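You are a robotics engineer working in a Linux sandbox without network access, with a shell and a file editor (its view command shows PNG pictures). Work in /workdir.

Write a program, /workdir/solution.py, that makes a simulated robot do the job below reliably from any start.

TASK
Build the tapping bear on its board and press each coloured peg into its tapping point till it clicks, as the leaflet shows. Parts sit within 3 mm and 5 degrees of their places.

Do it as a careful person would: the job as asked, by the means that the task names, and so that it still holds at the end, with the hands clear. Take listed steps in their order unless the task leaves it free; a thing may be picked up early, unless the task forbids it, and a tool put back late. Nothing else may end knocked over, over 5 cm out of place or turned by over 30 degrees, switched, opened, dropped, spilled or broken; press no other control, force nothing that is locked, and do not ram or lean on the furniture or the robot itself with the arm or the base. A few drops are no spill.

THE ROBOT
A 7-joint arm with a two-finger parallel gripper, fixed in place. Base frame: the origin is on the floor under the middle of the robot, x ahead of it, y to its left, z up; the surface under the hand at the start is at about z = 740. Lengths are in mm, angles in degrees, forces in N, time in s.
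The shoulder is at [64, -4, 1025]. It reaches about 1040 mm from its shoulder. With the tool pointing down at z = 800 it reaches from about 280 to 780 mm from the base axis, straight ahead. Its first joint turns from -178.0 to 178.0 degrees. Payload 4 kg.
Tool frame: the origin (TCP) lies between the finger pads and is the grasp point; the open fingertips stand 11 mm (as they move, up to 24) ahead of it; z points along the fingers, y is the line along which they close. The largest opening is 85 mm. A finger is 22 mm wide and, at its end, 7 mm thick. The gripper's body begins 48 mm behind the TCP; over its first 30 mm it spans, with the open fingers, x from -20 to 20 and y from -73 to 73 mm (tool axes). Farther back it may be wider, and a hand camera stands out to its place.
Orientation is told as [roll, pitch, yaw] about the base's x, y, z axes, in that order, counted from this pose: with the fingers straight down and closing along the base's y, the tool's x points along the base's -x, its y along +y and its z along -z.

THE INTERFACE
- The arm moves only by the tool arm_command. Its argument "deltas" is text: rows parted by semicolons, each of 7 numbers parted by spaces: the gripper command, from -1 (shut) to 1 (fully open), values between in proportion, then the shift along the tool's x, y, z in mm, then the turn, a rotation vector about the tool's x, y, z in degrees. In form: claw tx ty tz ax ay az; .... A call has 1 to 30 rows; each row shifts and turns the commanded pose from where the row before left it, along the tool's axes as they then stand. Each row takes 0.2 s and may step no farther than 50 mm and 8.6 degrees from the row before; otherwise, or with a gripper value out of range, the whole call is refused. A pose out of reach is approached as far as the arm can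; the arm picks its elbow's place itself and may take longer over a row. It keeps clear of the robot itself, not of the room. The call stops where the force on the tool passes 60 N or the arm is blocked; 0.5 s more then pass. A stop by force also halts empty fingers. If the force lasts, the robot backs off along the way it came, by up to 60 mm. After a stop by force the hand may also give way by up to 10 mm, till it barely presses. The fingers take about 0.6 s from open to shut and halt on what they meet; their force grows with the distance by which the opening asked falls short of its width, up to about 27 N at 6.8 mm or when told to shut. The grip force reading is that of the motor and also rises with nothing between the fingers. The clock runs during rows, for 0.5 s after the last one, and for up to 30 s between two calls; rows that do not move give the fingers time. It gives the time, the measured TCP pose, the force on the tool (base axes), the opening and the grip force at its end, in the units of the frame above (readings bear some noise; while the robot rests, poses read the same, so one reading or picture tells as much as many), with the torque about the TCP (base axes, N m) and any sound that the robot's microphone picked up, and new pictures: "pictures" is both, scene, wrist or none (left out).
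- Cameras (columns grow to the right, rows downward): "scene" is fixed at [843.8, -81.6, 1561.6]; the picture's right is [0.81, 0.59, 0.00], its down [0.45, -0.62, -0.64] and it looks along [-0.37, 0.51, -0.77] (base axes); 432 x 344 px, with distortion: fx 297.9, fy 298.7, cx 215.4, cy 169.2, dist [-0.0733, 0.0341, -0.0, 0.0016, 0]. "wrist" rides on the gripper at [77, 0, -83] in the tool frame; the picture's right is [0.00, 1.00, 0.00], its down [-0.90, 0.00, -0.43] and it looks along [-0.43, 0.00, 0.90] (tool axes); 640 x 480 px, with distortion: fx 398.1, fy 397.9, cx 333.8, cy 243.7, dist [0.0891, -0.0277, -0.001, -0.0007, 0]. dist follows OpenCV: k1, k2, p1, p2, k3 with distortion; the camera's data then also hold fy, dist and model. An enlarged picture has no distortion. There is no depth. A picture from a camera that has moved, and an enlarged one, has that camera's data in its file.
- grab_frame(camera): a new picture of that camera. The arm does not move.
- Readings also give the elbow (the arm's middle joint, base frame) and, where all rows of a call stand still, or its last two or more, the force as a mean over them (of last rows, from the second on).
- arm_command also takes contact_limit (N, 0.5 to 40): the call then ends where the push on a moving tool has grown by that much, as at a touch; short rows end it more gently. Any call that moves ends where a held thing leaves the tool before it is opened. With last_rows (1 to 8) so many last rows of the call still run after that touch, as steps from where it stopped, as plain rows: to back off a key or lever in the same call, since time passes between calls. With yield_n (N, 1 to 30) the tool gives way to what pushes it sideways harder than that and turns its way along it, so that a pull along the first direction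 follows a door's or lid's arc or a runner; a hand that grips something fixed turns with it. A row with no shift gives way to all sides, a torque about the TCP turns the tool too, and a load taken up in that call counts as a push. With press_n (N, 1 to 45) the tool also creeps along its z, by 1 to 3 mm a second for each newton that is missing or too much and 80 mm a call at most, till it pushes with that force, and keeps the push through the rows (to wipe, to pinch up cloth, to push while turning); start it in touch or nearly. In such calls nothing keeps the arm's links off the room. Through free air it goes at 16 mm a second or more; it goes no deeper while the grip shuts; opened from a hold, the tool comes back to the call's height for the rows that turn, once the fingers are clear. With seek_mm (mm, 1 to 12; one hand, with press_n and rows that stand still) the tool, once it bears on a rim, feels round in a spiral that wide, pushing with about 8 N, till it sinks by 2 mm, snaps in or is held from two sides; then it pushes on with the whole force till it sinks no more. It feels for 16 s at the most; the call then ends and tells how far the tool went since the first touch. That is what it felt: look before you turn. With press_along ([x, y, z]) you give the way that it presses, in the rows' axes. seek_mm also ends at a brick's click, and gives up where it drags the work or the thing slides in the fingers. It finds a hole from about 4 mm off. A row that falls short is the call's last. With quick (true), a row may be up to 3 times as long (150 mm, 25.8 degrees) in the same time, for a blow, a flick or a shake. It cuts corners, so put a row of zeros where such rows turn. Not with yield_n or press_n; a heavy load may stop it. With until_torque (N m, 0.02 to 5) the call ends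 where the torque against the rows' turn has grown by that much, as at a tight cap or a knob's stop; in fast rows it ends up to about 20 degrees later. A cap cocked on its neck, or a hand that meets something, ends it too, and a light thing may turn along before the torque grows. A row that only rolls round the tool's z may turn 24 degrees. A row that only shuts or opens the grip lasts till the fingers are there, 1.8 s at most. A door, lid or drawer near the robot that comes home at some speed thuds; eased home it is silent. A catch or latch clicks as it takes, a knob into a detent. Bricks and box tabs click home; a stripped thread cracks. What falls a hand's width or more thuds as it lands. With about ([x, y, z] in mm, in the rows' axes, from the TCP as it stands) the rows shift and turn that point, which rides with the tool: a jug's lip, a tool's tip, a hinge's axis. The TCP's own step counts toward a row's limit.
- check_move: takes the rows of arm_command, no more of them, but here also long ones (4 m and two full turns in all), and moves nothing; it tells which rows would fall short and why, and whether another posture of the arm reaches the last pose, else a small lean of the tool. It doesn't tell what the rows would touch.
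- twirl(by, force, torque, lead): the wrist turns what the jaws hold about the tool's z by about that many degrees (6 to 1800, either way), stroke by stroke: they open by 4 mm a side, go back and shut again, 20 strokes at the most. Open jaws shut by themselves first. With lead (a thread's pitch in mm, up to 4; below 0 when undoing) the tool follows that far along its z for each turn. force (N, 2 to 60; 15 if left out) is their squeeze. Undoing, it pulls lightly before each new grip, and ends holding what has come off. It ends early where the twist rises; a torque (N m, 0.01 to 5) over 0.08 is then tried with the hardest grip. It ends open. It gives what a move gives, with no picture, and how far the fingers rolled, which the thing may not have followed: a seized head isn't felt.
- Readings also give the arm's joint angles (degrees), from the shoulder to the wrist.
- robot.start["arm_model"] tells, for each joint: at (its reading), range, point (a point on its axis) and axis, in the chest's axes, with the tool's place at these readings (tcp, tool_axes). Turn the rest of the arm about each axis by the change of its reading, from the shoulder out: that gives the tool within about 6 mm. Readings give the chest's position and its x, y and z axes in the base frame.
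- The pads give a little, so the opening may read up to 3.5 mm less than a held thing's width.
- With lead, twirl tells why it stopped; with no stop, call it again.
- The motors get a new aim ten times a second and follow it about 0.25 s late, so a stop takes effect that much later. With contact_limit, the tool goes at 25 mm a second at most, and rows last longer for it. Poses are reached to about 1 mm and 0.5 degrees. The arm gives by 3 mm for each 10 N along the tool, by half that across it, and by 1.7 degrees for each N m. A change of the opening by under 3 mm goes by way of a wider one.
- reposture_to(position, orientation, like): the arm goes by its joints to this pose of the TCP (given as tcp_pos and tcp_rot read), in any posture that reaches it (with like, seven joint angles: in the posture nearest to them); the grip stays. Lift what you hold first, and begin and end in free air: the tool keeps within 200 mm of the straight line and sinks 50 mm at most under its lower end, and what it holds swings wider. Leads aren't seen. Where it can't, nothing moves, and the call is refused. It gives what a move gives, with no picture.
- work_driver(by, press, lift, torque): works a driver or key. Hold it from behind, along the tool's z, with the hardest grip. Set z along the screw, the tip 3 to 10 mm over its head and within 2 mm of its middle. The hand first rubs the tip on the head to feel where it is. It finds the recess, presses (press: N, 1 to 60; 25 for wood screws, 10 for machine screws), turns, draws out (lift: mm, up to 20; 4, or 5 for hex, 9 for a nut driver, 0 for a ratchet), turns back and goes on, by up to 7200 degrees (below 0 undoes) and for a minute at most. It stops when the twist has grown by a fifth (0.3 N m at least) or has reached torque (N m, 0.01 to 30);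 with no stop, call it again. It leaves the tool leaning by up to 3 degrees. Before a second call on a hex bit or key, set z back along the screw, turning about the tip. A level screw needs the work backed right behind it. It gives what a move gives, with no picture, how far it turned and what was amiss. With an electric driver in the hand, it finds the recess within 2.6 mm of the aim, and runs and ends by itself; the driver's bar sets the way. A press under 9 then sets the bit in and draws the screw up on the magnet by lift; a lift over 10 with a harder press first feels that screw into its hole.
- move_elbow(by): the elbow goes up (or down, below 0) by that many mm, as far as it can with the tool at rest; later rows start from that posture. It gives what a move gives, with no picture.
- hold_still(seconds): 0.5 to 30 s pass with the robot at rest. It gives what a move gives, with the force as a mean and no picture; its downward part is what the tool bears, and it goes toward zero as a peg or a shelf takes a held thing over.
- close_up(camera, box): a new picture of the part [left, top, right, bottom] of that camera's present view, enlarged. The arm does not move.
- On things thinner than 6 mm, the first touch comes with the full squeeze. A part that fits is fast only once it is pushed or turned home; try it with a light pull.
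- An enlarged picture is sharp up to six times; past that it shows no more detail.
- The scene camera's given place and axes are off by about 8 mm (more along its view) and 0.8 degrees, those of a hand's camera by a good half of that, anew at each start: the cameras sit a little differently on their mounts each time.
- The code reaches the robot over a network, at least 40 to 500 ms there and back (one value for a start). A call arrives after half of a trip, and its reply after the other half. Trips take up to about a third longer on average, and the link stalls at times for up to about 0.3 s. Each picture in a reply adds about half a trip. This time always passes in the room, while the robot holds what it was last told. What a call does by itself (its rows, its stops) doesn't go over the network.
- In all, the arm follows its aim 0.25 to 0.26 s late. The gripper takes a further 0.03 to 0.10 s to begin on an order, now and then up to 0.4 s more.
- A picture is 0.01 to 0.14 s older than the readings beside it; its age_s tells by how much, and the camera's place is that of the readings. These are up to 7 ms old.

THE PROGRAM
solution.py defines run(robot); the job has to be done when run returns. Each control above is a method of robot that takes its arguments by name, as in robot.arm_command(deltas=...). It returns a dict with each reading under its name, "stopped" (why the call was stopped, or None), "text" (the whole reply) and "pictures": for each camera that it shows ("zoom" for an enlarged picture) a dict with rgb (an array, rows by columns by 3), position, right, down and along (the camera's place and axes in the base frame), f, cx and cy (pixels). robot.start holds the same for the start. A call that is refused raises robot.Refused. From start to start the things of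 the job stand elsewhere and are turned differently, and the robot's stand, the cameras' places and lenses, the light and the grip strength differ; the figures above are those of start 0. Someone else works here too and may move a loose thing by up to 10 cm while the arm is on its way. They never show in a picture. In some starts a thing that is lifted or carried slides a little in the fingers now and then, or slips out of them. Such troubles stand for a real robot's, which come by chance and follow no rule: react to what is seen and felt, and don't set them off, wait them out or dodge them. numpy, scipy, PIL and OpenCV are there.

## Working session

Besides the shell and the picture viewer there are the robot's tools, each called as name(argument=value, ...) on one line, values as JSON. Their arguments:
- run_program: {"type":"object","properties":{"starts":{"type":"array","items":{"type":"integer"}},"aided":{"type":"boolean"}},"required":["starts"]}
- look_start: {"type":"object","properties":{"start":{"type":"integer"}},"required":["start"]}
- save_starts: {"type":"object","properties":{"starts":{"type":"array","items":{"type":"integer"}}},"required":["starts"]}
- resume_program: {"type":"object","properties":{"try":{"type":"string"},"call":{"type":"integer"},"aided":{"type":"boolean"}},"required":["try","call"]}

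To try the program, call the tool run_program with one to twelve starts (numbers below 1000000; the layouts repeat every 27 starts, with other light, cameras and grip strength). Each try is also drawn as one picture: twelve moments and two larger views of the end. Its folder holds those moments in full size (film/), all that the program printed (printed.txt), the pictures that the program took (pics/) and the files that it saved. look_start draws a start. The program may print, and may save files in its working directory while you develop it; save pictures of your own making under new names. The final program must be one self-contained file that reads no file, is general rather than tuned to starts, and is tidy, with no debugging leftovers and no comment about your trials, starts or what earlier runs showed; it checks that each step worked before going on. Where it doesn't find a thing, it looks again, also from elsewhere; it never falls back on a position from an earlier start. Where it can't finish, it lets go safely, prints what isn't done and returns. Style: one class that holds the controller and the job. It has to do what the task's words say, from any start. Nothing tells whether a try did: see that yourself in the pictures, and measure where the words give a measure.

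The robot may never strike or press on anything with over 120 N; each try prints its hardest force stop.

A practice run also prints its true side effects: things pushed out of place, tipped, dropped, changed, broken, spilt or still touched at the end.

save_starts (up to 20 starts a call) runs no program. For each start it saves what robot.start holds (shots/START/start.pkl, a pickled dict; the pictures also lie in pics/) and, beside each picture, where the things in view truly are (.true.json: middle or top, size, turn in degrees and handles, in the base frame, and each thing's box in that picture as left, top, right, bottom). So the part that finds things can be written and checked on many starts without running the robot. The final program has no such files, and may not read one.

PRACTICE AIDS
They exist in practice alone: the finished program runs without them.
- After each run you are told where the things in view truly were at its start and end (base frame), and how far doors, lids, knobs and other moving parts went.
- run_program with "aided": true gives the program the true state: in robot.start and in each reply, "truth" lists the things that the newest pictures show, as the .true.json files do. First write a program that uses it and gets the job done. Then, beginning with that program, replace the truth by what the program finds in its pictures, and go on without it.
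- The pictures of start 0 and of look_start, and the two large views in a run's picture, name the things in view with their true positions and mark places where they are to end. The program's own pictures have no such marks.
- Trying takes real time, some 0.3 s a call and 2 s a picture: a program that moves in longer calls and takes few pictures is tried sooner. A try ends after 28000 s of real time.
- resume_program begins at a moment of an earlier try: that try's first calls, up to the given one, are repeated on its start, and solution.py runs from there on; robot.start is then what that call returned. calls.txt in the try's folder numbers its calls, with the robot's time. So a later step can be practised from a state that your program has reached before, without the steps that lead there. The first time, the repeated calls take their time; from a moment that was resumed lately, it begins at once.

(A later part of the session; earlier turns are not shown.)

```bash
cd /workdir && cat src/c_hand.py
```

```text
# ---------------------------------------------------------------------------------------------
# The hand and the arm: what they can reach, what they would touch, and how they can hold a thing.
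# ---------------------------------------------------------------------------------------------

SHOULDER = np.array([60.0, 0.0, 1025.0])
UPPER_ARM, FOREARM, WRIST_TO_TOOL = 420.7, 314.4, 309.5
CAMERA = np.array([77.0, 0.0, -83.0])
WIDE_OPEN = 85.0
SLACK = 9.0
HOVER = 45.0
MARGINS = (1, 4, 10)
MAP_HALF = 750


def fingertip(width):
    """How far the fingertips stand ahead of the tool point at this opening."""
    return np.sqrt(57.5 ** 2 - (width / 2 - 5.5) ** 2) - 33.2


def finger_boxes(width):
    """The fingers as boxes in the tool frame, each as its ranges along x, y and z."""
    tip, pad = fingertip(width), width / 2
    finger = [((-11, 11), (pad, pad + 7), (tip - 38, tip)), ((-7.5, 7.5), (pad, pad + 14), (tip - 38, tip - 5.5)),
              ((-19, 19), (pad, pad + 17), (-60, tip - 37)), ((-14, 14), (pad, pad + 34), (-60, tip - 43))]
    return finger + [(x, (-y[1], -y[0]), z) for x, y, z in finger]


PALM_BOXES = [((-23, 23), (-78, 78), (-103, -44)), ((-48, 48), (-48, 48), (-330, -100)),
              ((-62, -28), (-23, 23), (-123, -82)), ((62, 103), (-19, 19), (-119, -81)),
              ((0, 82), (-50, 50), (-172, -134))]


def corners(box):
    return np.array(list(product(*box)), float)


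@cache
def hand_points(width):
    """Points all over the hand's skin; they lie closest on the fingertips."""
    clouds = []
    for box in finger_boxes(width) + PALM_BOXES:
        spacing = (5, 5, 8) if box[2][1] > 0 else (14, 14, 25)
        grid = corners([np.linspace(low, high, int((high - low) / step) + 2) for (low, high), step in zip(box, spacing)])
        clouds.append(grid[np.isclose(grid[..., None], np.array(box)).any((1, 2))])
    return np.vstack(clouds).astype(np.float32)


def posture(tools):
    """With the elbow up: the wrist's distance from the shoulder, its bend, and its twist."""
    ahead = tools[..., :3, 2]
    wrist = tools[..., :3, 3] - WRIST_TO_TOOL * ahead - SHOULDER
    reach = np.linalg.norm(wrist, axis=-1, keepdims=True)
    side = unit(np.cross([0, 0, 1.0], wrist))
    along = (UPPER_ARM ** 2 - FOREARM ** 2 + reach ** 2) / (2 * reach)
    elbow = unit(wrist) * along + np.cross(unit(wrist), side) * np.sqrt(np.maximum(UPPER_ARM ** 2 - along ** 2, 0))
    forearm = unit(wrist - elbow)
    hinge = unit(np.cross(forearm, ahead))
    bend = np.degrees(np.arccos(np.clip((forearm * ahead).sum(-1), -1, 1)))
    twist = np.degrees(np.arctan2((hinge * tools[..., :3, 0]).sum(-1), -(hinge * tools[..., :3, 1]).sum(-1)))
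    return reach[..., 0], np.where((hinge * side).sum(-1) > 0.2, bend, -bend), twist


def strain(tools, slack=0.0):
    """What these tool poses cost the arm; it is endless for those that it cannot take."""
    reach, bend, twist = posture(tools)
    cost = (np.maximum(reach - 690, 0) / 12 + np.maximum(30 - bend, 0) / 5 + np.maximum(bend - 95, 0) / 5
            + np.maximum(np.abs(twist) - 110, 0) / 12 + np.abs(twist) / 150)
    able = ((reach < 722 + slack) & (reach > 300) & (bend > 15 - slack) & (bend < 108 + slack)
            & (np.abs(twist) < 152 + slack) & (lean(tools) > 124 - slack))
    return np.where(able, cost, np.inf)


def relief_of(clouds, middle):
    """The heights of these solids over the table, in 1 mm cells, grown sideways by each margin."""
    corner = middle[:2] - MAP_HALF
    heights = np.zeros((2 * MAP_HALF,) * 2, np.uint8)
    for cloud in sorted(clouds, key=lambda cloud: cloud[:, 2].max()):
        paint(heights, hull(cloud[:, :2]) - corner, int(np.clip(round(cloud[:, 2].max() - TABLE), 0, 255)))
    return SimpleNamespace(corner=corner, heights=[heights] + [cv2.dilate(heights, disc(m)) for m in MARGINS])


def height_at(relief, spots, margin=0):
    cells = np.clip(np.round(spots[..., :2] - relief.corner), 0, 2 * MAP_HALF - 1).astype(int)
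    return relief.heights[margin][cells[..., 1], cells[..., 0]].astype(float) + TABLE


def headroom(relief, poses, points):
    """How far the points, carried by each pose, stay over the relief: one row for each of its margins."""
    room = np.empty((len(relief.heights), len(poses)))
    shifted = (frame(*(0.5 - relief.corner), -TABLE) @ poses).astype(np.float32)
    for start in range(0, len(poses), 200):
        batch = shifted[start:start + 200]
        x, y, z = np.moveaxis(batch[:, :3, :3] @ points.T.astype(np.float32) + batch[:, :3, 3:], 1, 0)
        cells = np.clip(y, 0, 2 * MAP_HALF - 1).astype(int) * 2 * MAP_HALF + np.clip(x, 0, 2 * MAP_HALF - 1).astype(int)
        room[:, start:start + 200] = [(z - heights.take(cells)).min(1) for heights in relief.heights]
    return room


def toll(relief, tools, opening, lenient=False):
    """What it costs to come straight down to each of these tool poses with this opening."""
    slack, room, margin = (4.0, 0.0, 0) if lenient else (0.0, 0.6, 1)
    cost = np.maximum(strain(tools, slack), strain(raised(tools, HOVER), slack)) + ((180 - lean(tools)) / 21) ** 2
    able = np.isfinite(cost)
    tight = headroom(relief, tools[able], hand_points(round(opening))) < room
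    cost[able] += np.where(tight[margin], np.inf, [0.0, 8.0, 4.0, 1.0] @ tight)
    return cost


def grip_at(contact, pitch, depth, width, aside=0.0):
    """The tool pose whose pads cover a contact frame's origin, with their lowest corner `depth` under it."""
    sine, cosine = abs(np.sin(np.radians(pitch))), np.cos(np.radians(pitch))
    across = np.clip(aside - 0.15 * pitch, -7, 7)
    behind = (depth - (11 + np.sign(pitch) * across) * sine) / cosine
    return contact @ frame(pitch=pitch) @ FINGERS_DOWN @ frame(-across, 0, behind - fingertip(width))


def grips_of(kind, pose):
    """The ways to take a thing that lies so: the tool's pose, the thing's pose in the tool, its width and a cost."""
    grips = []

    def add(thing, contact, pitches, depth, width, cost, aside=0.0):
        for pitch in pitches:
            tool = grip_at(contact, pitch, depth, width, aside)
            grips.append(SimpleNamespace(kind=kind, tool=tool, pose=inverse(tool) @ thing, width=width,
                                         lean=lean(thing), cost=cost + 0.3 * (pitch < 0)))

    def add_slanting(peg, along, slants, cost=0.0):
        contact = peg @ frame(z=along, pitch=-90)
        add(peg, contact, slants, 6.0, 2 * PEG_RADIUS, cost)
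        add(peg, contact @ frame(yaw=180), np.negative(slants), 6.0, 2 * PEG_RADIUS, cost)

    pitches = (0, 8, -8, 16, -16, 24, -24, 32, -32, 40, 48)
    if kind in KNOBS:
        x, y, a, b = KNOBS[kind]
        for yaw in range(0, 360, 15):
            sine, cosine = np.sin(np.radians(yaw)), np.cos(np.radians(yaw))
            add(pose, pose @ frame(x, y, 23.0, yaw), pitches, 5.4, 2 * np.hypot(a * sine, b * cosine),
                abs(y * sine) / 6 + 4 * abs(sine * cosine))
    elif kind not in POINTS:
        spots = [(x, 36.0, abs(x) / 15) for x in (0, 10, 20, -10, -20)] if kind == 'arm' else [
            (17.5, 49.4, 0.0), (-12.0, 43.6, 8.0)]
        for (x, width, cost), yaw in product(spots, (0, 180)):
            add(pose, pose @ frame(x, 0, 10.0, yaw), pitches, 6.5, width, cost)
            add(pose, pose @ frame(x, 0, 14.0, yaw), (0,), 2.7, width, cost + 4)
    elif lean(pose) < 12:
        for yaw in range(0, 360, 15):
            peg = frame(*pose[:3, 3], yaw)
            add(peg, raised(peg, 3), pitches, 6.0, 2 * PEG_RADIUS, 0.0)
            for aside in (5, -5):
                add(peg, raised(peg, 3), (0, 16, 32), 6.0, 2 * PEG_RADIUS, 1.5, aside)
    elif abs(lean(pose) - 90) < 12:
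        peg = frame(*pose[:3, 3], heading(pose[:, 2]), 90)
        add_slanting(peg, 0.0, (0, 20, -20, 40, 45, 50))
        for along in (6, -6, 12, -12):
            add_slanting(peg, along, (0, 20, -20), abs(along) / 3)
        for yaw, aside in product((90, -90), (0, 6, -6)):
            add(peg, peg @ frame(z=(CAP_HALF - PEG_FOOT) / 2, pitch=-90) @ frame(yaw=yaw), (0, 16, -16, 32), 6.0,
                CAP_HALF + PEG_FOOT, 10.0 + abs(aside), aside)
    elif lean(pose) < 168:
        peg = frame(*pose[:3, 3], heading(pose[:, 2]), lean(pose))
        for along in (0, 5, -5, -9):
            add_slanting(peg, along, (0, 20, -20, 40, -40, 55, -55), abs(along) / 3)
    else:
        for yaw in range(0, 360, 15):
            add_slanting(frame(*pose[:3, 3], yaw, 180), -6.5, (-40, -45, -50))
    return grips


def ways_to_take(thing, relief):
    """The grips that the arm can get at, with their full costs and openings; tight ones if there are no others."""
    for spare in (SLACK, SLACK / 2):
        grips = [altered(grip, opening=min(grip.width + spare, WIDE_OPEN),
                         cost=grip.cost + max(toll(relief, grip.tool[None], width, spare < SLACK)[0]
                                              for width in (grip.width + spare, grip.width)))
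                 for grip in grips_of(thing.kind, thing.pose)]
        grips = [grip for grip in grips if grip.cost < np.inf]
        if grips:
            break
    return grips


def way_to_draw(thing, relief, inland):
    """The tool poses between which the shut fingertips draw a thing into the open, and down from what it leans on.

    On the table it goes no farther round than sideways from the inland heading, for the edge may be near.
    """
    skin = np.vstack(solids_of(thing.kind, thing.pose))
    top = skin[skin[:, 2] > skin[:, 2].max() - 1].mean(0)

    def crowding(yaw):
        way = frame(yaw=yaw)[:3, 0]
        spots = skin + np.arange(3, 19, 3)[:, None, None] * way
        return (sum(weight * (height_at(relief, spots, margin) > skin[:, 2] + 1).mean()
                    for margin, weight in enumerate((120, 40, 20, 20)))
                - 60 * (way @ thing.pose[:3, 2]) * abs(thing.pose[2, 2]))

    options = []
    yaws = inland + (np.arange(0, 360, 15) if skin[:, 2].min() > TABLE + 5 else np.arange(-90, 91, 15))
    for yaw, behind in product(sorted(yaws, key=crowding)[:6], (5, 9, 13, 18)):
        middle = frame(*top[:2], skin[:, 2].max() - PEG_RADIUS, yaw)
        starts = np.array([middle @ frame(pitch=pitch, roll=roll)
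                           @ frame(11 - behind, aside, PEG_RADIUS + fingertip(0), spin) @ FINGERS_DOWN
                           for pitch, roll, aside, spin in product(*[range(-18, 19, 9)] * 2, (0, 4, -4), (0, 180))])
        stroke = apply(frame(yaw=yaw), [2 * behind - 2, 0, 0])
        costs = np.max([toll(relief, frame(*share * stroke) @ starts, 0.0) for share in (0, 0.5, 1)], 0)
        start = starts[costs.argmin()]
        options.append((costs.min() + crowding(yaw) - 0.6 * behind, start, frame(*stroke) @ start))
    cost, *ends = min(options, key=lambda option: option[0])
    return ends if cost < np.inf else None


def sweep(start, end):
    """Close-set tool poses from one to the other; the hand spins the way that the wrist allows."""
    ends = []
    for pose in (start, end):
        tilt = unit(np.cross([0, 0, -1.0], pose[:3, 2])) * np.arccos(np.clip(-pose[2, 2], -1, 1))
        spin = heading(pose[:3, 3] - SHOULDER) + posture(pose)[2]
        spin += wrap(heading(cv2.Rodrigues(-tilt)[0] @ pose[:3, 0]) - spin)
        ends.append(np.r_[pose[:3, 3], np.degrees(tilt), spin])
    change = ends[1] - ends[0]
    count = int(max(np.linalg.norm(change[:3]) / 20, np.linalg.norm(change[3:]) / 7)) + 2
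    return np.array([nudged(frame(yaw=at[6] + 180) @ FINGERS_DOWN, at[:6])
                     for at in np.linspace(*ends, count)])
```

```bash
cd /workdir && sed -n 1,260p src/d_vision.py
```

```text
# ---------------------------------------------------------------------------------------------
# Seeing: things are found in a plan view and then fitted, edge by edge, in the picture itself.
# ---------------------------------------------------------------------------------------------

FLAT = np.array([30.0, 30.0, 0.0, 0.0, 0.0, 30.0])
ANYHOW = np.array([30.0, 30.0, 15.0, 10.0, 10.0, 30.0])
WORK_AREA = oblong(540, 320) + [60, 70]


def told_pose(picture):
    axes = Rotation.from_matrix(np.c_[picture['right'], picture['down'], picture['along']])
    return frame(*picture['position'], *axes.as_euler('ZYX', degrees=True))


def view_of(picture, carrier, mount, gains):
    rgb = (picture['rgb'] * gains).astype(np.float32)
    blank = np.zeros(rgb.shape[:2], np.uint8)
    return SimpleNamespace(carrier=carrier, pose=carrier @ mount, rgb=rgb, tones=tone(rgb),
                           focal=np.array([picture['f'], picture.get('fy', picture['f'])]),
                           centre=np.array([picture['cx'], picture['cy']]),
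                           dist=np.array(picture.get('dist', np.zeros(5)), float),
                           free=blank + 1, wood=blank.copy(), rings=blank.copy(), distances=None, backdrop='grey')


def project(view, points):
    x, y, z = np.moveaxis(apply(inverse(view.pose), points), -1, 0)
    x, y = x / np.maximum(z, 1.0), y / np.maximum(z, 1.0)
    k1, k2, p1, p2 = view.dist[:4]
    r2 = np.minimum(x * x + y * y, 1.6)
    swell = 1 + k1 * r2 + k2 * r2 * r2
    return np.stack([x * swell + 2 * p1 * x * y + p2 * (r2 + 2 * x * x),
                     y * swell + 2 * p2 * x * y + p1 * (r2 + 2 * y * y)], -1) * view.focal + view.centre


def ground(view, pixels, height):
    """Where the rays of these pixels meet a level plane."""
    rays = cv2.undistortPoints(((np.reshape(pixels, (-1, 1, 2)) - view.centre) / view.focal), np.eye(3), view.dist)
    rays = np.c_[rays[:, 0], np.ones(len(rays))] @ view.pose[:3, :3].T
    return view.pose[:3, 3] + rays * ((height - view.pose[2, 3]) / np.minimum(rays[:, 2:], -0.05))


def sample(image, pixels, method=cv2.INTER_LINEAR):
    return cv2.remap(image, pixels.astype(np.float32), None, method)


def shown(view, pixels):
    return sample(view.free, pixels.reshape(len(pixels), -1, 2), cv2.INTER_NEAREST).reshape(pixels.shape[:-1]) > 0


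def zoom(view, point):
    """Pixels per mm at this point."""
    return view.focal[0] / max(apply(inverse(view.pose), point)[2], 20.0)


def cover(view, canvas, clouds, value, margin=0):
    """Paints what these clouds of points hide in the view."""
    for cloud in clouds:
        if apply(inverse(view.pose), cloud)[:, 2].max() > 20:
            outline = hull(np.clip(project(view, cloud), -5e3, 5e3))
            paint(canvas, outline, value)
            if margin:
                cv2.polylines(canvas, [np.round(outline).astype(np.int32)], True, value, 2 * int(margin) + 1)
    return canvas


def edges_of(view, kind, pose):
    """The edges that the thing turns to the camera: points and tangents in its frame, and colour steps."""
    eye = apply(inverse(pose), view.pose[:3, 3])
    if kind not in POINTS:
        model = model_of(kind, view.backdrop)
        near = ((eye - model.tops[:, :3]) * model.normals).sum(1, keepdims=True) > 0
        edges = np.where(near, model.feet, model.tops)
        return edges[:, :3], np.cross([0, 0, 1], model.normals), edges[:, 3:]
    front, back = ((STEM, CAP) if eye[2] < -CAP_HALF else (CAP, STEM))
    edges, screen = [], None
    for mesh in (front, back):
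        pixels = project(view, apply(pose, mesh))
        order = cv2.convexHull(pixels.astype(np.float32), clockwise=True, returnPoints=False)[:, 0]
        rim, across = walk(np.c_[pixels[order], mesh[order]], 1.2 * zoom(view, pose[:3, 3]))
        tangents = np.c_[-across[:, 1], across[:, 0], np.zeros(len(rim))] @ (inverse(pose) @ view.pose)[:3, :3].T
        steps = np.zeros((len(rim), 3))
        keep = np.ones(len(rim), bool) if screen is None else ~inside(screen, rim[:, :2], 1.5)
        edges.append(np.c_[rim[:, 2:], tangents, steps][keep])
        screen = hull(pixels)
    edges = np.vstack(edges)
    return edges[:, :3], edges[:, 3:6], edges[:, 6:]


def match(view, kind, pose, reach):
    """Looks across each visible edge, up to `reach` mm to either side, for where it really lies."""
    points, tangents, steps = edges_of(view, kind, pose)
    pixels = project(view, apply(pose, points))
    along = unit(project(view, apply(pose, points + 0.2 * tangents)) - pixels)
    across = np.c_[-along[:, 1], along[:, 0]]
    keep = shown(view, pixels + 3 * across) & shown(view, pixels - 3 * across)
    if keep.sum() < 8:
        return None
    points, steps, pixels, across = points[keep], steps[keep], pixels[keep], across[keep]
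    span = int(np.clip(reach * zoom(view, pose[:3, 3]), 2, 40))
    offsets = np.arange(-span - 3, span + 4)
    probes = pixels[:, None] + offsets[:, None] * across[:, None]
    if kind in POINTS:
        rgb = sample(view.rgb, probes) / 100
        tones = rgb - rgb.mean(2, keepdims=True) * (0.4 if kind == 'white' else 0.85)
        steps = tones[:, :3].mean(1) - tones[:, -3:].mean(1)
    else:
        tones = sample(view.tones, probes)
    profile = (tones * (steps / np.maximum((steps ** 2).sum(1), 0.006)[:, None])[:, None]).sum(2)
    fall = (profile[:, :-4] + profile[:, 1:-3] - profile[:, 3:-1] - profile[:, 4:]) / 2
    fall *= shown(view, probes[:, :-4]) & shown(view, probes[:, 4:])
    merit = np.minimum(fall, 0.8 + 0.1 * fall) * (1 - 0.4 * (offsets[2:-2] / (span + 1)) ** 2)
    merit[:, 1:-1] *= (fall[:, 1:-1] >= fall[:, :-2]) & (fall[:, 1:-1] >= fall[:, 2:])
    best = merit[:, 1:-1].argmax(1) + 1
    before, peak, after = (fall[np.arange(len(best)), best + k] for k in (-1, 0, 1))
    offset = offsets[best + 2] + np.clip((before - after) / (2 * (before - 2 * peak + after) - 1e-6), -0.5, 0.5)
    weights = np.clip((merit[np.arange(len(best)), best] - 0.12) / 0.25, 0, 1)
    return SimpleNamespace(points=points, pixels=pixels + offset[:, None] * across, across=across,
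                           weights=weights, share=keep.mean())


def misses(view, found, pose):
    return ((project(view, apply(pose, found.points)) - found.pixels) * found.across).sum(1)


def solve(errors, weights, guess, freedom, tolerance):
    """Robust least squares; `freedom` is the spread of each unknown about zero (0 holds it fixed)."""
    guess, free = guess.copy(), np.flatnonzero(freedom)
    for _ in range(3):
        error = errors(guess)
        slopes = np.stack([(errors(guess + 0.02 * axis) - error) / 0.02 for axis in np.eye(len(guess))[free]])
        weighted = slopes * weights / (1 + (error / tolerance) ** 2) ** 2
        guess[free] -= np.linalg.solve(weighted @ slopes.T + np.diag(freedom[free] ** -2.0),
                                       weighted @ error + guess[free] / freedom[free] ** 2)
    return guess


def fit(views, kind, pose, freedom=FLAT, axes=np.eye(3), reaches=(6, 4, 2, 1.2)):
    """The pose that fits the pictures best, the share of its visible edges that agree, and the share in view."""
    def errors(step):
        return np.concatenate([misses(view, found, nudged(pose, step, axes)) for view, found in matches])

    step, scale = np.zeros(6), max(zoom(view, pose[:3, 3]) for view in views)
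    for reach in reaches:
        matches = [(view, match(view, kind, nudged(pose, step, axes), reach)) for view in views]
        matches = [(view, found) for view, found in matches if found]
        if not matches:
            return SimpleNamespace(kind=kind, pose=pose, support=0.0, share=0.0)
        weights = np.concatenate([found.weights for _, found in matches])
        step = solve(errors, weights, step, freedom, max(0.7 * reach * scale, 1.2))
    return SimpleNamespace(kind=kind, pose=nudged(pose, step, axes), share=max(found.share for _, found in matches),
                           support=(weights * (np.abs(errors(step)) < max(0.9 * scale, 1.1))).mean())


def plan_view(view, height, cell, radius, unseen):
    """The picture laid on a level plane, and the place of its first cell."""
    rows, columns = view.free.shape
    spots = ground(view, corners(((0, columns), (0, rows))), height)[:, :2]
    low = np.maximum(spots.min(0), view.pose[:2, 3] - radius) - 40
    high = np.minimum(spots.max(0), view.pose[:2, 3] + radius) + 40
    x, y = np.meshgrid(np.arange(low[0], high[0], cell), np.arange(low[1], high[1], cell))
    pixels = project(view, np.dstack([x, y, 0 * x + height]))
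    blur = max(0.4 * cell * view.focal[0] / (view.pose[2, 3] - height), 0.5)
    plan = sample(cv2.GaussianBlur(view.tones, (0, 0), blur), pixels)
    plan[~shown(view, pixels)] = unseen
    return plan, low


def spot_parts(view, kind, floor=TABLE, radius=420, count=4):
    """Poses at which a flat part may lie, the likeliest first."""
    model = model_of(kind, view.backdrop)
    plan, low = plan_view(view, floor + model.top, model.cell, radius,
                          [*TONES['grey'][:2], np.median(view.tones[::8, ::8, 2])])
    half = int(model.radius / model.cell) + 3
    window = (2 * half + 1,) * 2
    spread = cv2.blur((plan ** 2).sum(2), window) - (cv2.blur(plan, window) ** 2).sum(2)
    size = [fft.next_fast_len(side + 2 * half, True) for side in spread.shape]
    spectrum = fft.rfft2(cv2.copyMakeBorder(plan, *[half] * 4, cv2.BORDER_REPLICATE), size, (0, 1))
    middle = (np.array(model.plan.shape[1::-1]) - 1) / 2
    yaws, scores, poses = np.arange(0, 360, 7.5), [], []
    for yaw in yaws:
        turn = cv2.getRotationMatrix2D(tuple(middle), -yaw, 1.0)
        turn[:, 2] += half - middle
        pattern = cv2.warpAffine(model.plan, turn, window, borderMode=cv2.BORDER_REPLICATE)
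        mask = cv2.dilate((np.abs(pattern - TONES[view.backdrop]).sum(2) > 0.05).astype(np.uint8), disc(2))
        pattern = (pattern - pattern[mask > 0].mean(0)) * mask[..., None]
        score = fft.irfft2((spectrum * fft.rfft2(pattern / np.linalg.norm(pattern), size, (0, 1)).conj()).sum(2), size)
        scores.append(score[:len(plan), :plan.shape[1]])
    scores = np.array(scores) / np.sqrt(spread + 0.03)
    for _ in range(count):
        index, row, column = np.unravel_index(scores.argmax(), scores.shape)
        poses.append(frame(*(low + np.array([column, row]) * model.cell), floor, yaws[index]))
        alike = np.abs(wrap(yaws - yaws[index])) < 40
        scores[alike, max(row - 7, 0):row + 8, max(column - 7, 0):column + 8] = -np.inf
    return poses


def likeness(view, name):
    """How surely each pixel's hue is that of this peg (or of wood) and of nothing else in the kit."""
    if view.distances is None:
        groups = {peg: (peg,) for peg in POINTS}
        groups.update(white=('grey',), yellow=('yellow', 'straw'), teal=('teal',), wood=('cream', 'brown'))
        view.distances = {group: np.min([cv2.magnitude(*cv2.split(view.tones[..., :2] - TONES[colour][:2]))
                                         for colour in colours], 0) for group, colours in groups.items()}
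    rest = np.min([distance for other, distance in view.distances.items() if other != name], 0)
    return np.clip(3 * rest / (rest + view.distances[name] + 1e-6) - 1, 0, 1)


def peg_looks(view, colour):
    """How much each pixel looks like this peg's cap, and how much like its stem."""
    scale = min(view.focal[0] / (view.pose[2, 3] - TABLE - 20), 3.0)
    cap = likeness(view, colour)
    if colour == 'white':
        light = cv2.GaussianBlur(view.tones[..., 2], (0, 0), 0.8)
        around = cv2.morphologyEx(light, cv2.MORPH_OPEN, np.ones((2 * int(13 * scale) + 1,) * 2, np.uint8))
        plain = np.median(light[cap > 0.8][::7]) if cap.mean() > 0.1 else 0.0
        cap = cap * np.clip((light - np.maximum(around, plain - 0.1) - 0.04) / 0.2, 0, 1)
    if colour == 'pink':
        cap = cap * (1 - cv2.dilate(cv2.blur(likeness(view, 'red'), (3, 3)), disc(3 * scale)))
    cap = cv2.morphologyEx(cap * (view.free > 0) * (view.rings == 0), cv2.MORPH_CLOSE, disc(5 * scale))
    if colour in ('red', 'orange', 'yellow'):
        cap = cv2.dilate(cap, disc(1))
    stem = np.where(view.wood > 0, 0.3, likeness(view, 'wood')) * (1 - cv2.dilate(cap, disc(1)))
    if colour != 'white':
        # Gloss washes the colour out of a flat end, so whatever is not bare table beside the colour counts by half.
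        washed = (1 - likeness(view, 'white') - likeness(view, 'teal')) * (view.wood == 0) * (view.free > 0)
        cap = np.maximum(cap, 0.5 * washed * cv2.dilate(cv2.blur(cap, (3, 3)), disc(10 * scale)))
    return np.dstack([cap, stem * (view.free > 0)]).astype(np.float32)


def spot_pegs(view, looks, count=4):
    """Places at which the view shows a blob of a cap's colour and size."""
    plan, low = plan_view(altered(view, tones=looks), TABLE + 15, 2.0, 420, 0.0)
    plan = cv2.morphologyEx(plan[..., 0], cv2.MORPH_TOPHAT, disc(7))
    blobs = cv2.GaussianBlur(plan, (0, 0), 2.2) - cv2.GaussianBlur(plan, (0, 0), 7.0)
    rows, columns = np.nonzero((blobs > 0.22) & (blobs == cv2.dilate(blobs, disc(7))))
    return [low + 2.0 * np.array([columns[i], rows[i]]) for i in np.argsort(-blobs[rows, columns])[:count]]


def peg_overlap(view, looks, colour, pose, shifts):
    """For each shift of the peg: the area that it shares with its looks, and the mean of the two areas."""
    scale = zoom(view, pose[:3, 3])
    shrink = min(1.0, 1.5 / scale)
    middle = project(view, pose[:3, 3])
    places = (project(view, pose[:3, 3] + shifts) - middle) * shrink
    half, slack = int(30 * scale * shrink), int(min(np.abs(places).max() + 2, 120))
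    cap, stem, lit = np.zeros((3, 2 * half + 1, 2 * half + 1), np.float32)
    skin = apply(pose, CAP)
    for canvas, cloud in ((cap, skin), (stem, apply(pose, STEM)), (lit, skin[skin[:, 2] > skin[:, 2].max() - 8])):
        paint(canvas, hull((project(view, cloud) - middle) * shrink + half), 1.0)
    stem *= 1 - cap
    around = cv2.dilate(cap + stem, disc(5 * scale * shrink))
    if colour == 'white':
        around, cap = around - 0.7 * (cap - lit), lit + 0.3 * (cap - lit)
    span = np.arange(-half - slack, half + slack + 1) / shrink
    patch = sample(looks, np.dstack(np.meshgrid(span, span)) + middle)
    on_cap, on_stem, near = (sample(cv2.matchTemplate(patch[..., channel], pattern, cv2.TM_CCORR), places + slack)
                             for channel, pattern in ((0, cap), (1, stem), (0, around)))
    return on_cap + on_stem, (cap.sum() + near + 0.6 * stem.sum() + 1.4 * on_stem) / 2 - 0.15 * on_stem
```

```bash
cd /workdir && sed -n 261,470p src/d_vision.py
```

```text
def place_peg(views, looks, colour, spot, floor, leaning):
    """The peg's resting pose near a spot: on its stem, on its head, on its side or, if need be, leaning."""
    span = np.linspace(-12, 12, 41)
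    shifts = np.dstack([*np.meshgrid(span, span), np.zeros((41, 41))])
    sightings = []
    for pitch, doubt in ((0, 0.0), (180, 0.05), (90, 0.05), (120, 0.1), (145, 0.1), (30, 0.1)):
        askew = pitch % 90 > 0
        if askew and not (leaning and 0.4 < max(found.merit for found in sightings[:3]) < 0.78):
            break
        height = floor - apply(frame(pitch=pitch), np.vstack([CAP, STEM]))[:, 2].min()
        poses = [frame(*spot[:2], height, yaw, pitch) for yaw in range(0, 360, 15 if pitch % 180 else 360)]
        areas = np.array([np.sum([peg_overlap(*pair, colour, pose, shifts) for pair in zip(views, looks)], 0)
                          for pose in poses])
        scores = areas[:, 0] / areas[:, 1] - doubt
        index, row, column = np.unravel_index(scores.argmax(), scores.shape)
        found = fit(views, colour, frame(*shifts[row, column]) @ poses[index],
                    np.array([1.5, 1.5, 1.5 * askew, 6.0 * askew, 6.0 * askew, 8.0 * (len(poses) > 1)]),
                    reaches=(2, 1.5))
        sightings.append(altered(found, merit=scores.max() * (0.6 + 0.4 * found.support)))
    return max(sightings, key=lambda found: found.merit)


def in_sight(view, point, radius):
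    """Whether the view shows the whole of a level square round the point."""
    return shown(view, project(view, point + corners(((-radius, 0, radius), (-radius, 0, radius), (0,))))).all()


def loose_thing(kind, pose):
    """A thing that is only believed to be at this pose."""
    return SimpleNamespace(kind=kind, pose=pose, merit=0.0)


def on_ray(view, point, height):
    """The point at that height which the view shows in the same spot as this one."""
    eye = view.pose[:3, 3]
    return eye + (point - eye) * (height - eye[2]) / (point[2] - eye[2])


def find_parts(views, kind, backdrop, lifts):
    """Sightings of a flat part; it is tried flat on the table for a lift of 0, and askew for any other."""
    views, sightings = [altered(view, backdrop=backdrop) for view in views], []
    for view in views:
        for pose in spot_parts(view, kind, TABLE + lifts[0], count=6 if kind in ('arm', 'leg') else 3):
            if any(gap(pose, found.pose) < 10 and found.support > 0.85 for found in sightings):
                continue
            top = pose[:3, 3] + [0, 0, PART_TOP]
            showing = [other for other in views if other is view or in_sight(other, top, 25)]
            for lift in lifts:
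                start = frame(*(on_ray(view, top, TABLE + lift + PART_TOP) - top)) @ pose
                freedom = ANYHOW if lift else FLAT
                found = fit([view], kind, start, freedom)
                if found.support > 0.4 and found.share > 0.6:
                    found = fit(showing, kind, found.pose, freedom, reaches=(5, 3, 1.5, 1.2))
                    if found.support > 0.55 and TABLE - 2 < found.pose[2, 3] < TABLE + 50:
                        doubt = 0.08 * bool(lift) + 0.12 * (backdrop == 'brown')
                        sightings.append(altered(found, merit=found.support - doubt, backdrop=backdrop))
                    if found.support > 0.88:
                        break
    return sightings


def find_pegs(views, colour, floors, board, leaning):
    """Sightings of a peg on the table or on whatever the relief of floors holds."""
    looks = [peg_looks(view, colour) for view in views]
    tried, sightings = [], []
    for index, view in enumerate(views):
        for spot, lift in product(spot_pegs(view, looks[index]), (0, BOARD_TOP, BOARD_TOP + PART_TOP, 42)):
            spot = on_ray(view, np.r_[spot, TABLE + 15], TABLE + lift + (10 if lift else 15))
            around = spot + corners(((-4, 4), (-4, 4), (0,)))
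            if (np.abs(height_at(floors, around) - TABLE - lift).min() > 3
                    or not inside(WORK_AREA, apply(inverse(board), spot)[:2])
                    or any(np.linalg.norm(spot - other) < 12 for other in tried)):
                continue
            tried.append(spot)
            showing = [k for k, other in enumerate(views) if k == index or in_sight(other, spot, 14)]
            showing = sorted(showing, key=lambda k: np.linalg.norm(views[k].pose[:3, 3] - spot))[:3]
            found = place_peg([views[k] for k in showing], [looks[k] for k in showing], colour, spot, TABLE + lift,
                              leaning and len(showing) > 1)
            sightings.append(altered(found, merit=found.merit - 0.1 * (len(showing) < 2)))
    return [found for found in sightings if found.merit > 0.4]


def refind(view, thing):
    """A known thing's pose, touched up in one close view; the support is low if the thing has gone."""
    if thing.kind not in POINTS:
        return fit([altered(view, backdrop=thing.backdrop)], thing.kind, thing.pose, np.array([2, 2, 0, 0, 0, 2.0]),
                   reaches=(3, 1.5, 1.2))
    found = fit([view], thing.kind, thing.pose, np.array([1.0, 1.0, 0, 0, 0, 0]), reaches=(2, 1.5, 1.2))
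    pose = found.pose if found.support > 0.7 and gap(found.pose, thing.pose) < 3 else thing.pose
    shared, whole = peg_overlap(view, peg_looks(view, thing.kind), thing.kind, pose, np.zeros((1, 1, 3)))
    return altered(found, pose=pose, support=max((shared / whole).item(), found.support - 0.2))


def fit_held(view, kind, pose):
    """The held thing's pose in the tool frame: near the one given, unless the view clearly shows that it has slid."""
    def attempt(start, freedom, reaches):
        found = fit([view], kind, view.carrier @ start, np.array(freedom), view.carrier[:3, :3], reaches)
        merit = found.support * min(found.share / 0.2, 1)
        if kind in POINTS:
            cap = cover(view, np.zeros_like(view.free), [apply(found.pose, CAP)], 1) * view.free > 0
            merit *= cap.any() and likeness(view, kind)[cap].mean() > 0.3
        return merit, inverse(view.carrier) @ found.pose

    merit, found = attempt(pose, [0.3, 0.2, 0.3, 0.3, 0.5, 0.3], (1.2, 1.2))
    if kind in POINTS:
        best = merit + 0.2, pose
        freedom, reaches, shifts = [0.5, 0.3, 0.5, 0, 2.0, 0], (3, 2, 1.2), product((0, 4, -4), (0, 4, -4))
    else:
        best = (merit + 0.05, found) if merit > 0.4 else (0.45, pose)
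        freedom, reaches, shifts = [2, 1, 2, 2, 4, 3.0], (6, 4, 2, 1.2), product((0, 8, -8), (0, 6))
    for (x, z), pitch in product(shifts, (0, 10, -10, 20, -20, 35, -35)):
        if best[0] > 0.8:
            break
        merit, found = attempt(frame(x, 0, z, pitch=pitch) @ pose, freedom, reaches)
        best = max(best, (merit - 0.1 * bool(x or z or pitch), found), key=lambda option: option[0])
    return best[1]


def stands_at(views, colour, pose):
    """Whether every view that shows the spot has the peg's colour where its cap would hide the part behind it."""
    shares = []
    for view in views:
        cap = cover(view, np.zeros_like(view.free), [apply(pose, CAP)], 1)
        cap = cover(view, cap, [moved(pose, oval(0, 0, 10.5), -CAP_HALF)], 0) * view.free > 0
        if cap.sum() > 25:
            shares.append(likeness(view, colour)[cap].mean())
    return bool(shares) and min(shares) > 0.4


def clutter(views, poses, points, gone):
    """For each pose, the share of its points at which no view shows bare table or solids that have since gone."""
    spots = poses[:, None, :3, 3] + points @ poses[:, :3, :3].transpose(0, 2, 1)
    bare = np.zeros(spots.shape[:2], bool)
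    for view in views if len(poses) else []:
        tones = cv2.blur(view.tones, (3, 3)) - [*TONES['grey'][:2], np.median(view.tones[::8, ::8, 2])]
        table = cover(view, (np.abs(tones) < [0.15, 0.15, 0.4]).all(-1).astype(np.uint8), gone, 1, 8)
        bare |= sample(table * view.free, project(view, spots), cv2.INTER_NEAREST) > 0
    return 1 - bare.mean(1)


def find_leaflet(views, board):
    """The standing leaflet as a stair of slabs, from the bright line of its lower edge behind the board."""
    x, y = np.meshgrid(np.arange(-450, 451, 3.0), np.arange(150, 340, 3.0))
    options = []
    for yaw in range(-30, 31, 2):
        axes = board @ frame(yaw=yaw)
        rises, counts = 0.0, 0.0
        for view in views:
            pixels = project(view, apply(axes, np.dstack([x, y, 0 * x])))
            light, seen = sample(view.tones, pixels)[..., 2], shown(view, pixels)
            seen = seen[4:] & seen[:-4]
            rises, counts = rises + np.clip(light[4:] - light[:-4], -0.1, 0.25) * seen, counts + seen
        scores = cv2.blur((rises - 0.08 * counts) / np.maximum(counts, 1), (140, 2), borderType=cv2.BORDER_CONSTANT)
        row, column = np.unravel_index(scores.argmax(), scores.shape)
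        options.append((scores.max(), axes @ frame(x[0, column], y[row + 1, 0])))
    score, edge = max(options, key=lambda option: option[0])
    if score < 0.05:
        return []
    return [apply(edge, corners(((-225, 225), (0.42 * (height - 15) - 8, 205), (height,))))
            for height in range(15, 271, 15)]


def find_boxes(views):
    """The large blue things beside the work, as solids."""
    boxes = []
    for view in views:
        plan, low = plan_view(altered(view, tones=likeness(view, 'blue')), TABLE + 50, 3.0, 250, 0.0)
        blue = cv2.morphologyEx((plan > 0.5).astype(np.uint8), cv2.MORPH_OPEN, disc(1))
        for outline in cv2.findContours(blue, cv2.RETR_EXTERNAL, cv2.CHAIN_APPROX_SIMPLE)[0]:
            if cv2.contourArea(outline) > 200:
                boxes.append(moved(np.eye(4), low + 3.0 * outline[:, 0], TABLE + 65))
    return boxes


def calibrate(views, board, mount):
    """The hand camera's true place on its mount, and the board's pose, from several views of the board."""
    freedom = np.array([5, 5, 6, 0.6, 0.6, 0.6, 50, 50, 0, 0, 0, 20.0])

    def guess(step):
        return mount @ nudged(np.eye(4), step[:6]), nudged(board, step[6:])

    def errors(step):
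        camera, pose = guess(step)
        return np.concatenate([misses(altered(view, pose=view.carrier @ camera), found, pose)
                               for view, found in zip(views, matches)])

    for view in views:
        view.board = fit([view], (), board, ANYHOW, reaches=(14, 10, 6, 3, 2))
    views = [view for view in views if view.board.support > 0.5]
    if len(views) < 4:
        raise RuntimeError('too few views show the board')
    matches = [match(view, (), view.board.pose, 1.2) for view in views]
    step = np.zeros(12)
    for tolerance in (50, 10, 3, 1):
        step = solve(errors, np.concatenate([found.weights for found in matches]), step, freedom, tolerance)
    if np.median(np.abs(errors(step))) > 0.8:
        raise RuntimeError('the views of the board do not agree')
    return guess(step)


def white_balance(view, board):
    """The gains that give the board its known colour."""
    spots = [(x, y) for x in np.arange(-125, 126, 10) for y in np.arange(-145, 146, 10)]
    pixels = project(view, moved(board, np.array(spots, float), BOARD_TOP))
    colours = sample(view.rgb, pixels[None])[0][shown(view, pixels)]
    gains = np.median(np.array(PAINT['teal']) / np.maximum(colours, 1), axis=0)
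    return gains / gains[1]
```

```bash
cd /workdir && sed -n 1,330p src/e_job.py
```

```text
# ---------------------------------------------------------------------------------------------
# The job. Whatever goes amiss raises RuntimeError; the hand then backs off, looks again and retries.
# ---------------------------------------------------------------------------------------------

CRUISE = 42.0
ATTEMPTS = 18
ALL_KINDS = [*HOLES, *POINTS]
PERCHES = [('grey', (0, 7, 18, 30)), ('brown', (30, 20, 40))]


class BearBuilder:
    def __init__(self, robot):
        self.robot = robot
        self.clicks = self.misses = 0
        self.weight = 0.0
        self.note(robot.start)
        self.mount = inverse(self.tool) @ told_pose(robot.start['pictures']['wrist'])
        self.gains = np.ones(3)
        self.opening = WIDE_OPEN
        self.board = None
        self.built = ()
        self.held = None
        self.loose, self.decoys, self.fixtures, self.overview, self.gone = [], [], [], [], []
        self.wary = self.hindered = False

    # ---- moving -------------------------------------------------------------------------------

    def note(self, reply):
        self.reply = reply
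        self.tool = self.order = frame(*reply['tcp_pos'], *reply['tcp_rot'][::-1]) @ FINGERS_DOWN
        self.force = np.add(reply.get('mean force', reply['force']), [0, 0, self.weight])
        self.width = float(np.clip(reply['grip_width'], 0, WIDE_OPEN))
        self.clicks += any(sound in str(reply.get('heard')) for sound in ('snap', 'click'))

    def send(self, poses, stride=45.0, pictures='none', **options):
        """Runs the tool through the poses, and tells whether it got to the end unhindered.

        Rows count from the pose last ordered, which in free air is drawn a little toward the measured one.
        """
        rows, last = [], self.order
        for pose in poses:
            step = inverse(last) @ pose
            turn = Rotation.from_matrix(step[:3, :3]).as_rotvec()
            count = int(max(np.linalg.norm(step[:3, 3]) / stride, np.degrees(np.linalg.norm(turn)) / 8.3)) + 1
            rows += [[2 * self.opening / WIDE_OPEN - 1, *step[:3, 3] @ cv2.Rodrigues(turn * k / count)[0] / count,
                      *np.degrees(turn) / count] for k in range(count)]
            last = pose
        while rows:
            deltas = '; '.join(' '.join(f'{value:.3f}' for value in row) for row in rows[:30])
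            rows = rows[30:]
            self.note(self.robot.arm_command(deltas=deltas, pictures='none' if rows else pictures, **options))
            if self.held and (self.width < self.held.width - 9 or 'left the' in str(self.reply['stopped'])):
                self.forget_hold()
                raise RuntimeError('it slipped out of the fingers')
            if self.reply['stopped'] or 'out of reach' in self.reply['text']:
                return False
        self.order = nudged(last, step_between(last, self.tool) * (0.3 if np.linalg.norm(self.force) < 1.5 else 0.0))
        return True

    def move(self, *poses, **options):
        """Goes through the poses in free air, and makes good what the arm is left short of the last one."""
        target = poses[-1]
        for path, tolerance in ((poses, 4.0), ((), 7.0)):
            if not self.send([*path, target, target], **options):
                break
            if np.linalg.norm(self.tool[:3, 3] - target[:3, 3]) < tolerance:
                return
        self.hindered = True
        raise RuntimeError('the arm did not get where it was sent')

    def travel(self, target, **options):
        """Goes to a tool pose, no higher than it takes for the hand and its load to clear everything."""
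        path = sweep(self.order, target)
        points = hand_points(round(max(self.width, self.opening)))
        if self.held:
            points = np.vstack([points, *solids_of(self.held.kind, self.held.pose)])
        need = np.maximum(12 - headroom(self.relief(), path, points)[-1], 0)
        if gap(self.tool, target) > 30:
            need = np.maximum(need, TABLE + CRUISE - path[:, 2, 3] - (path[:, 2, :3] @ points.T).min(1))
        need = cv2.dilate(need[None], np.ones((1, 5), np.uint8))[0]
        need = np.minimum(np.maximum.accumulate(need), np.maximum.accumulate(need[::-1])[::-1])
        path = [raised(pose, lift) for pose, lift in zip(path, need)]
        start = [path[0]] * 2 if need[0] > 1 else []
        end = [path[-1]] * 2 if need[-1] > 1 else []
        self.move(*start, *(path[1:-1] if self.held else path[2:-1:2]), *end, target, **options)

    def lower(self, target, force):
        """Goes slowly to a pose just below, till a touch of that force; it tells how much of the way is left."""
        arrived = self.send([target] * 3, stride=5.0, contact_limit=force)
        left = self.tool[2, 3] - target[2, 3]
        if not arrived:
            self.order = raised(target, left)
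        return left

    def press(self, seat, force):
        """Sinks the tool step by step, till a click or that force; it tells how far it then is over its seat.

        The arm bows outward under load, so each step is steered back to the seat, and gives way to side forces.
        """
        clicks, outward = self.clicks, unit((seat[:3, 3] - SHOULDER) * [1, 1, 0])
        for _ in range(16):
            if self.clicks > clicks or self.force[2] > force or self.tool[2, 3] < seat[2, 3] - 5:
                break
            load = np.clip(self.force[2] / 3, 0, 1)
            step = 0.6 * load * step_between(self.tool, seat) + np.r_[self.force / 4 - 0.8 * load * outward, 0, 0, 0]
            step[2] = -3.0
            self.send([nudged(self.order, step)] * 3)
        return self.tool[2, 3] - seat[2, 3]

    def ease(self):
        """Takes the push off whatever the tool bears on."""
        for _ in range(3):
            if self.force[2] > 3:
                self.send([self.tool] * 3)

    def spread(self, opening):
        self.opening = float(min(opening, WIDE_OPEN))
        self.send([self.order] * 2)

    def rise(self, height, stride=12.0, **options):
        return self.send([raised(self.order, max(height, 0.0))] * 2, stride, **options)

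    def unwind(self):
        """Brings the arm, at a safe height, into its elbow-up posture."""
        offset = self.tool[:3, 3] - SHOULDER
        azimuth = float(heading(offset))
        self.rise(TABLE + 330 - self.tool[2, 3], 25.0)
        for radius in (np.clip(np.linalg.norm(offset[:2]), 450, 550), 500):
            spot = apply(frame(*SHOULDER[:2], TABLE + 340, azimuth), [radius, 0, 0]).tolist()
            with suppress(self.robot.Refused):
                self.note(self.robot.reposture_to(position=spot, orientation=[0, 0, wrap(azimuth + 180)],
                                                  like=[azimuth, 20, 0, 80, 0, 80, 0]))
                break
        self.hindered = False

    # ---- looking ------------------------------------------------------------------------------

    def relief(self, without=()):
        clouds = [cloud for thing in self.loose if not any(thing is other for other in without)
                  for cloud in solids_of(thing.kind, thing.pose)]
        return relief_of(self.fixtures + solids_of(self.built, self.board) + clouds, self.board[:3, 3])

    def view(self):
        """The newest picture of the hand camera, less what the fingers cover in it."""
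        view = view_of(self.reply['pictures']['wrist'], self.tool, self.mount, self.gains)
        cover(view, view.free, [apply(self.tool, corners(box)) for box in finger_boxes(self.width)], 0, 4)
        return view

    def past_load(self, view):
        """The view, less what the held thing covers in it."""
        load = solids_of(self.held.kind, self.tool @ self.held.pose) if self.held else []
        return altered(view, free=cover(view, view.free.copy(), load, 0, 5))

    def mark_known(self, view):
        """Marks the wood and the painted rings in a view, lest they be taken for pegs."""
        parts = [(thing.kind, thing.pose) for thing in self.loose if thing.kind not in POINTS]
        parts += [(STEPS[step][0], self.place_of(step)) for step in self.built if step < len(PLACES)]
        for kind, pose in parts:
            cover(view, view.wood, solids_of(kind, pose), 1, 2)
            cover(view, view.rings, [moved(pose, oval(x, y, 10.5), z) for part, (x, y, z) in POINTS.values()
                                     if part == kind], 1)
        for step in self.built:
            if step >= len(PLACES):
                cover(view, view.rings, [apply(self.place_of(step), CAP)], 1, 3)

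    def look_from(self, eye, twist=0.0, pitch=25.0, spot=None):
        """Takes a picture, of the spot if one is given, with the camera as near to the eye as the arm can bring it."""
        tools, costs = [], []
        for back, spin, tip in product(range(0, 201, 40), range(-120, 121, 20), range(5, 46, 5)):
            tool = frame(*eye, heading(eye - SHOULDER)) @ frame(-back, 0, -back / 4, 180 + spin, tip) @ FINGERS_DOWN
            tools.append(tool @ frame(*-CAMERA))
            costs.append(back / 6 + abs(spin - twist) / 30 + abs(tip - pitch) / 10)
        tools = np.array(tools)
        costs = costs + strain(tools)
        if spot is not None:
            right, down, ahead, _ = (np.linalg.inv(tools @ self.mount) @ np.r_[spot, 1.0]).T
            ahead = np.maximum(ahead, 1.0)
            costs += 40 * (np.maximum(np.abs(right / ahead) - 0.42, 0) + np.maximum(np.abs(down / ahead + 0.05) - 0.25, 0))
        order = np.argsort(costs)[:300]
        order = order[np.isfinite(costs[order]) & (headroom(self.relief(), tools[order], hand_points(85))[-1] > 10)]
        if not len(order):
            return []
        self.travel(tools[order[0]], pictures='wrist')
        return [self.past_load(self.view())]

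    def look_round(self, spot, height, span):
        """Two pictures of a spot, from either side of it along the table."""
        if not self.held:
            self.opening = WIDE_OPEN
        eyes = [np.r_[spot[:2], TABLE + height] + side * span * self.board[:3, 0] for side in (-1, 1)]
        eyes.sort(key=lambda eye: np.linalg.norm(eye - self.tool[:3, 3]))
        views = [view for eye in eyes for view in self.look_from(eye, spot=spot)]
        if not views:
            raise RuntimeError('the camera cannot be brought there')
        return views

    def spot_board(self, view, radius, freedom):
        fits = [fit([view], self.built, pose, freedom, reaches=(14, 9, 6, 4, 2))
                for pose in spot_parts(view, self.built, radius=radius)]
        return max(fits, key=lambda found: found.support * min(found.share, 0.6))

    def fit_board(self, views, pose, freedom):
        """The board, fitted by what the mounted parts leave of it, for they have some play."""
        parts = [cloud for step in self.built for cloud in solids_of(STEPS[step][0], pose @ STEPS[step][1])]
        views = [altered(view, free=cover(view, view.free.copy(), parts, 0, 3 * zoom(view, pose[:3, 3])))
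                 for view in views]
        return fit(views, (), pose, freedom, reaches=(4, 2, 1.2))

    def find_board(self):
        """Finds the board where the scene camera shows it, or else by sweeping the hand camera over the table."""
        picture = self.robot.grab_frame(camera='scene')['pictures']['scene']
        self.board = self.spot_board(view_of(picture, told_pose(picture), np.eye(4), 1.0), 1300, FLAT).pose
        spots = [self.board[:2, 3]] + [apply(frame(yaw=yaw), [550, 0, 0])[:2] for yaw in (45, 15, -15, -45, 75)]
        for spot in spots:
            for view in self.look_from(np.r_[spot, TABLE + 400]):
                found = self.spot_board(view, 450, ANYHOW)
                if found.support > 0.6:
                    self.board = frame(*found.pose[:2, 3], TABLE, heading(found.pose[:, 0]))
                    self.gains = self.gains * white_balance(view, found.pose)
                    return
        raise RuntimeError('the board is nowhere to be seen')

    def calibrate(self):
        """Measures where the hand camera really sits, from several views of the board."""
        views = []
        for x, y, height, twist, pitch in ((0, -130, 270, 0, 45), (-90, -60, 240, 100, 15), (-110, 10, 300, 0, 25),
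                                           (0, 50, 260, 0, 10), (110, 10, 300, 0, 25), (90, -60, 240, -100, 15)):
            views += self.look_from(apply(self.board, [x, y, height]), twist, pitch)
        self.mount, self.board = calibrate(views, self.board, self.mount)

    def identify(self, views, kinds):
        """Brings the list of loose things up to date, for these kinds, with what the views show."""
        wanted = [STEPS[step][0] for step in self.open_steps()] + ['block']
        if self.held:
            wanted.remove(self.held.kind)
        seated = [self.place_of(step) for step in self.built if step < len(PLACES)]
        for pegs in (False, True):
            group = [kind for kind in dict.fromkeys(wanted) if kind in kinds and (kind in POINTS) == pegs]
            sightings = [altered(thing, merit=min(thing.merit, 0.75)) for thing in self.loose if thing.kind in group
                         and not any(in_sight(view, thing.pose[:3, 3], 20 if pegs else 45) for view in views)]
            self.loose = [thing for thing in self.loose if thing.kind not in group]
            if pegs and group:
                for view in views:
                    self.mark_known(view)
                floors = self.relief(without=[thing for thing in self.loose if thing.kind in POINTS])
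                sightings += [found for kind in group for found in find_pegs(views, kind, floors, self.board, self.wary)]
            else:
                sightings += [found for kind, search in product(group, PERCHES if self.wary else [('grey', (0,))])
                              for found in find_parts(views, kind, *search)
                              if all(np.linalg.norm(found.pose[:3, 3] - pose[:3, 3]) > 12 for pose in seated)]
            for found in sorted(sightings, key=lambda found: -found.merit):
                rivals = self.loose + [decoy for decoy in self.decoys if decoy.kind == found.kind]
                if (sum(thing.kind == found.kind for thing in self.loose) < wanted.count(found.kind)
                        and all(gap(found.pose, thing.pose) > 12 for thing in rivals)):
                    self.loose.append(found)

    def survey(self, shift=0.0):
        """Looks over the whole work area for the loose things and for what stands in the way."""
        if not self.held:
            self.opening = WIDE_OPEN
        spots = [(x + shift, -140) for x in range(400, -401, -200)] + [(x - shift, 90) for x in range(-400, 401, 200)]
        self.overview = [view for x, y in spots for view in self.look_from(apply(self.board, [x, y, 380]))]
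        self.fixtures = self.fixtures or find_leaflet(self.overview, self.board) + find_boxes(self.overview)
        self.gone = []
        self.identify(self.overview, ALL_KINDS)

    def nearest(self, kind, pose):
        return min((thing for thing in self.loose if thing.kind == kind),
                   key=lambda thing: gap(thing.pose, pose), default=None)

    def inspect(self, thing, lenient):
        """Looks closely at where a thing is thought to be, and gives what of its kind is plainly there or nearby."""
        kind, views = thing.kind, []
        for span in (70, 25):
            views += self.look_round(thing.pose[:3, 3], 200 if kind in POINTS else 260, span)
            self.loose = [other for other in self.loose if other is not thing]
            self.identify(views, ALL_KINDS if self.wary else [kind])
            found = self.nearest(kind, thing.pose)
            if found and found.merit > 0.7 and sum(in_sight(view, found.pose[:3, 3], 14) for view in views) > 1:
                break
        plain = found and (found.merit > 0.6 or lenient and found.support > 0.75)
        return found if plain and gap(found.pose, thing.pose) < 160 else None

    def locate(self, step):
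        """Finds the step's thing: where it was last known or, failing that, anywhere in the work area.

        A clean outline makes up for a faint colour in the last search, and always for the white peg.
        """
        kind, place = STEPS[step][0], self.place_of(step)
        for search in range(3):
            self.decoys = []
            if search:
                self.wary = True
                self.survey(70.0 * (search - 1))
            thing = self.nearest(kind, place)
            for _ in range(3):
                if not thing:
                    break
                found = self.inspect(thing, lenient=search == 2 or kind == 'white')
                if found and gap(found.pose, thing.pose) < 30:
                    return found
                if search and not found:
                    self.decoys.append(thing)
                    self.identify(self.overview, [kind])
                    found = self.nearest(kind, place)
                thing = found
        raise RuntimeError(f'the {kind} is not to be seen')

    def in_place(self, step, views):
        """Whether the views show the step's thing in its place."""
        kind, place = STEPS[step][0], self.place_of(step)
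        if kind in POINTS:
            return stands_at(views, kind, place)
        found = fit(views, kind, place, ANYHOW)
        off = inverse(place) @ found.pose
        return (found.support > 0.5 and np.linalg.norm(off[:2, 3]) < 4 and abs(off[2, 3]) < 5
                and turn_between(place, found.pose) < 5)

    def review(self):
        """Looks the board over from both sides, and reopens every step whose thing is not in its place."""
        views = self.look_round(self.board[:3, 3], 330, 130)
        found = max((self.spot_board(view, 450, FLAT) for view in views), key=lambda found: found.support)
        found = self.fit_board(views, found.pose, FLAT)
        if found.support > 0.5 and (gap(found.pose, self.board) > 2 or turn_between(found.pose, self.board) > 1):
            self.board = found.pose
        for step in self.built:
            spot = self.place_of(step)[:3, 3]
            if not self.in_place(step, views) and not self.in_place(step, self.look_round(spot, 250, 120)):
                self.built = tuple(other for other in self.built if other != step)
                self.loose.append(loose_thing(STEPS[step][0], self.place_of(step)))
```

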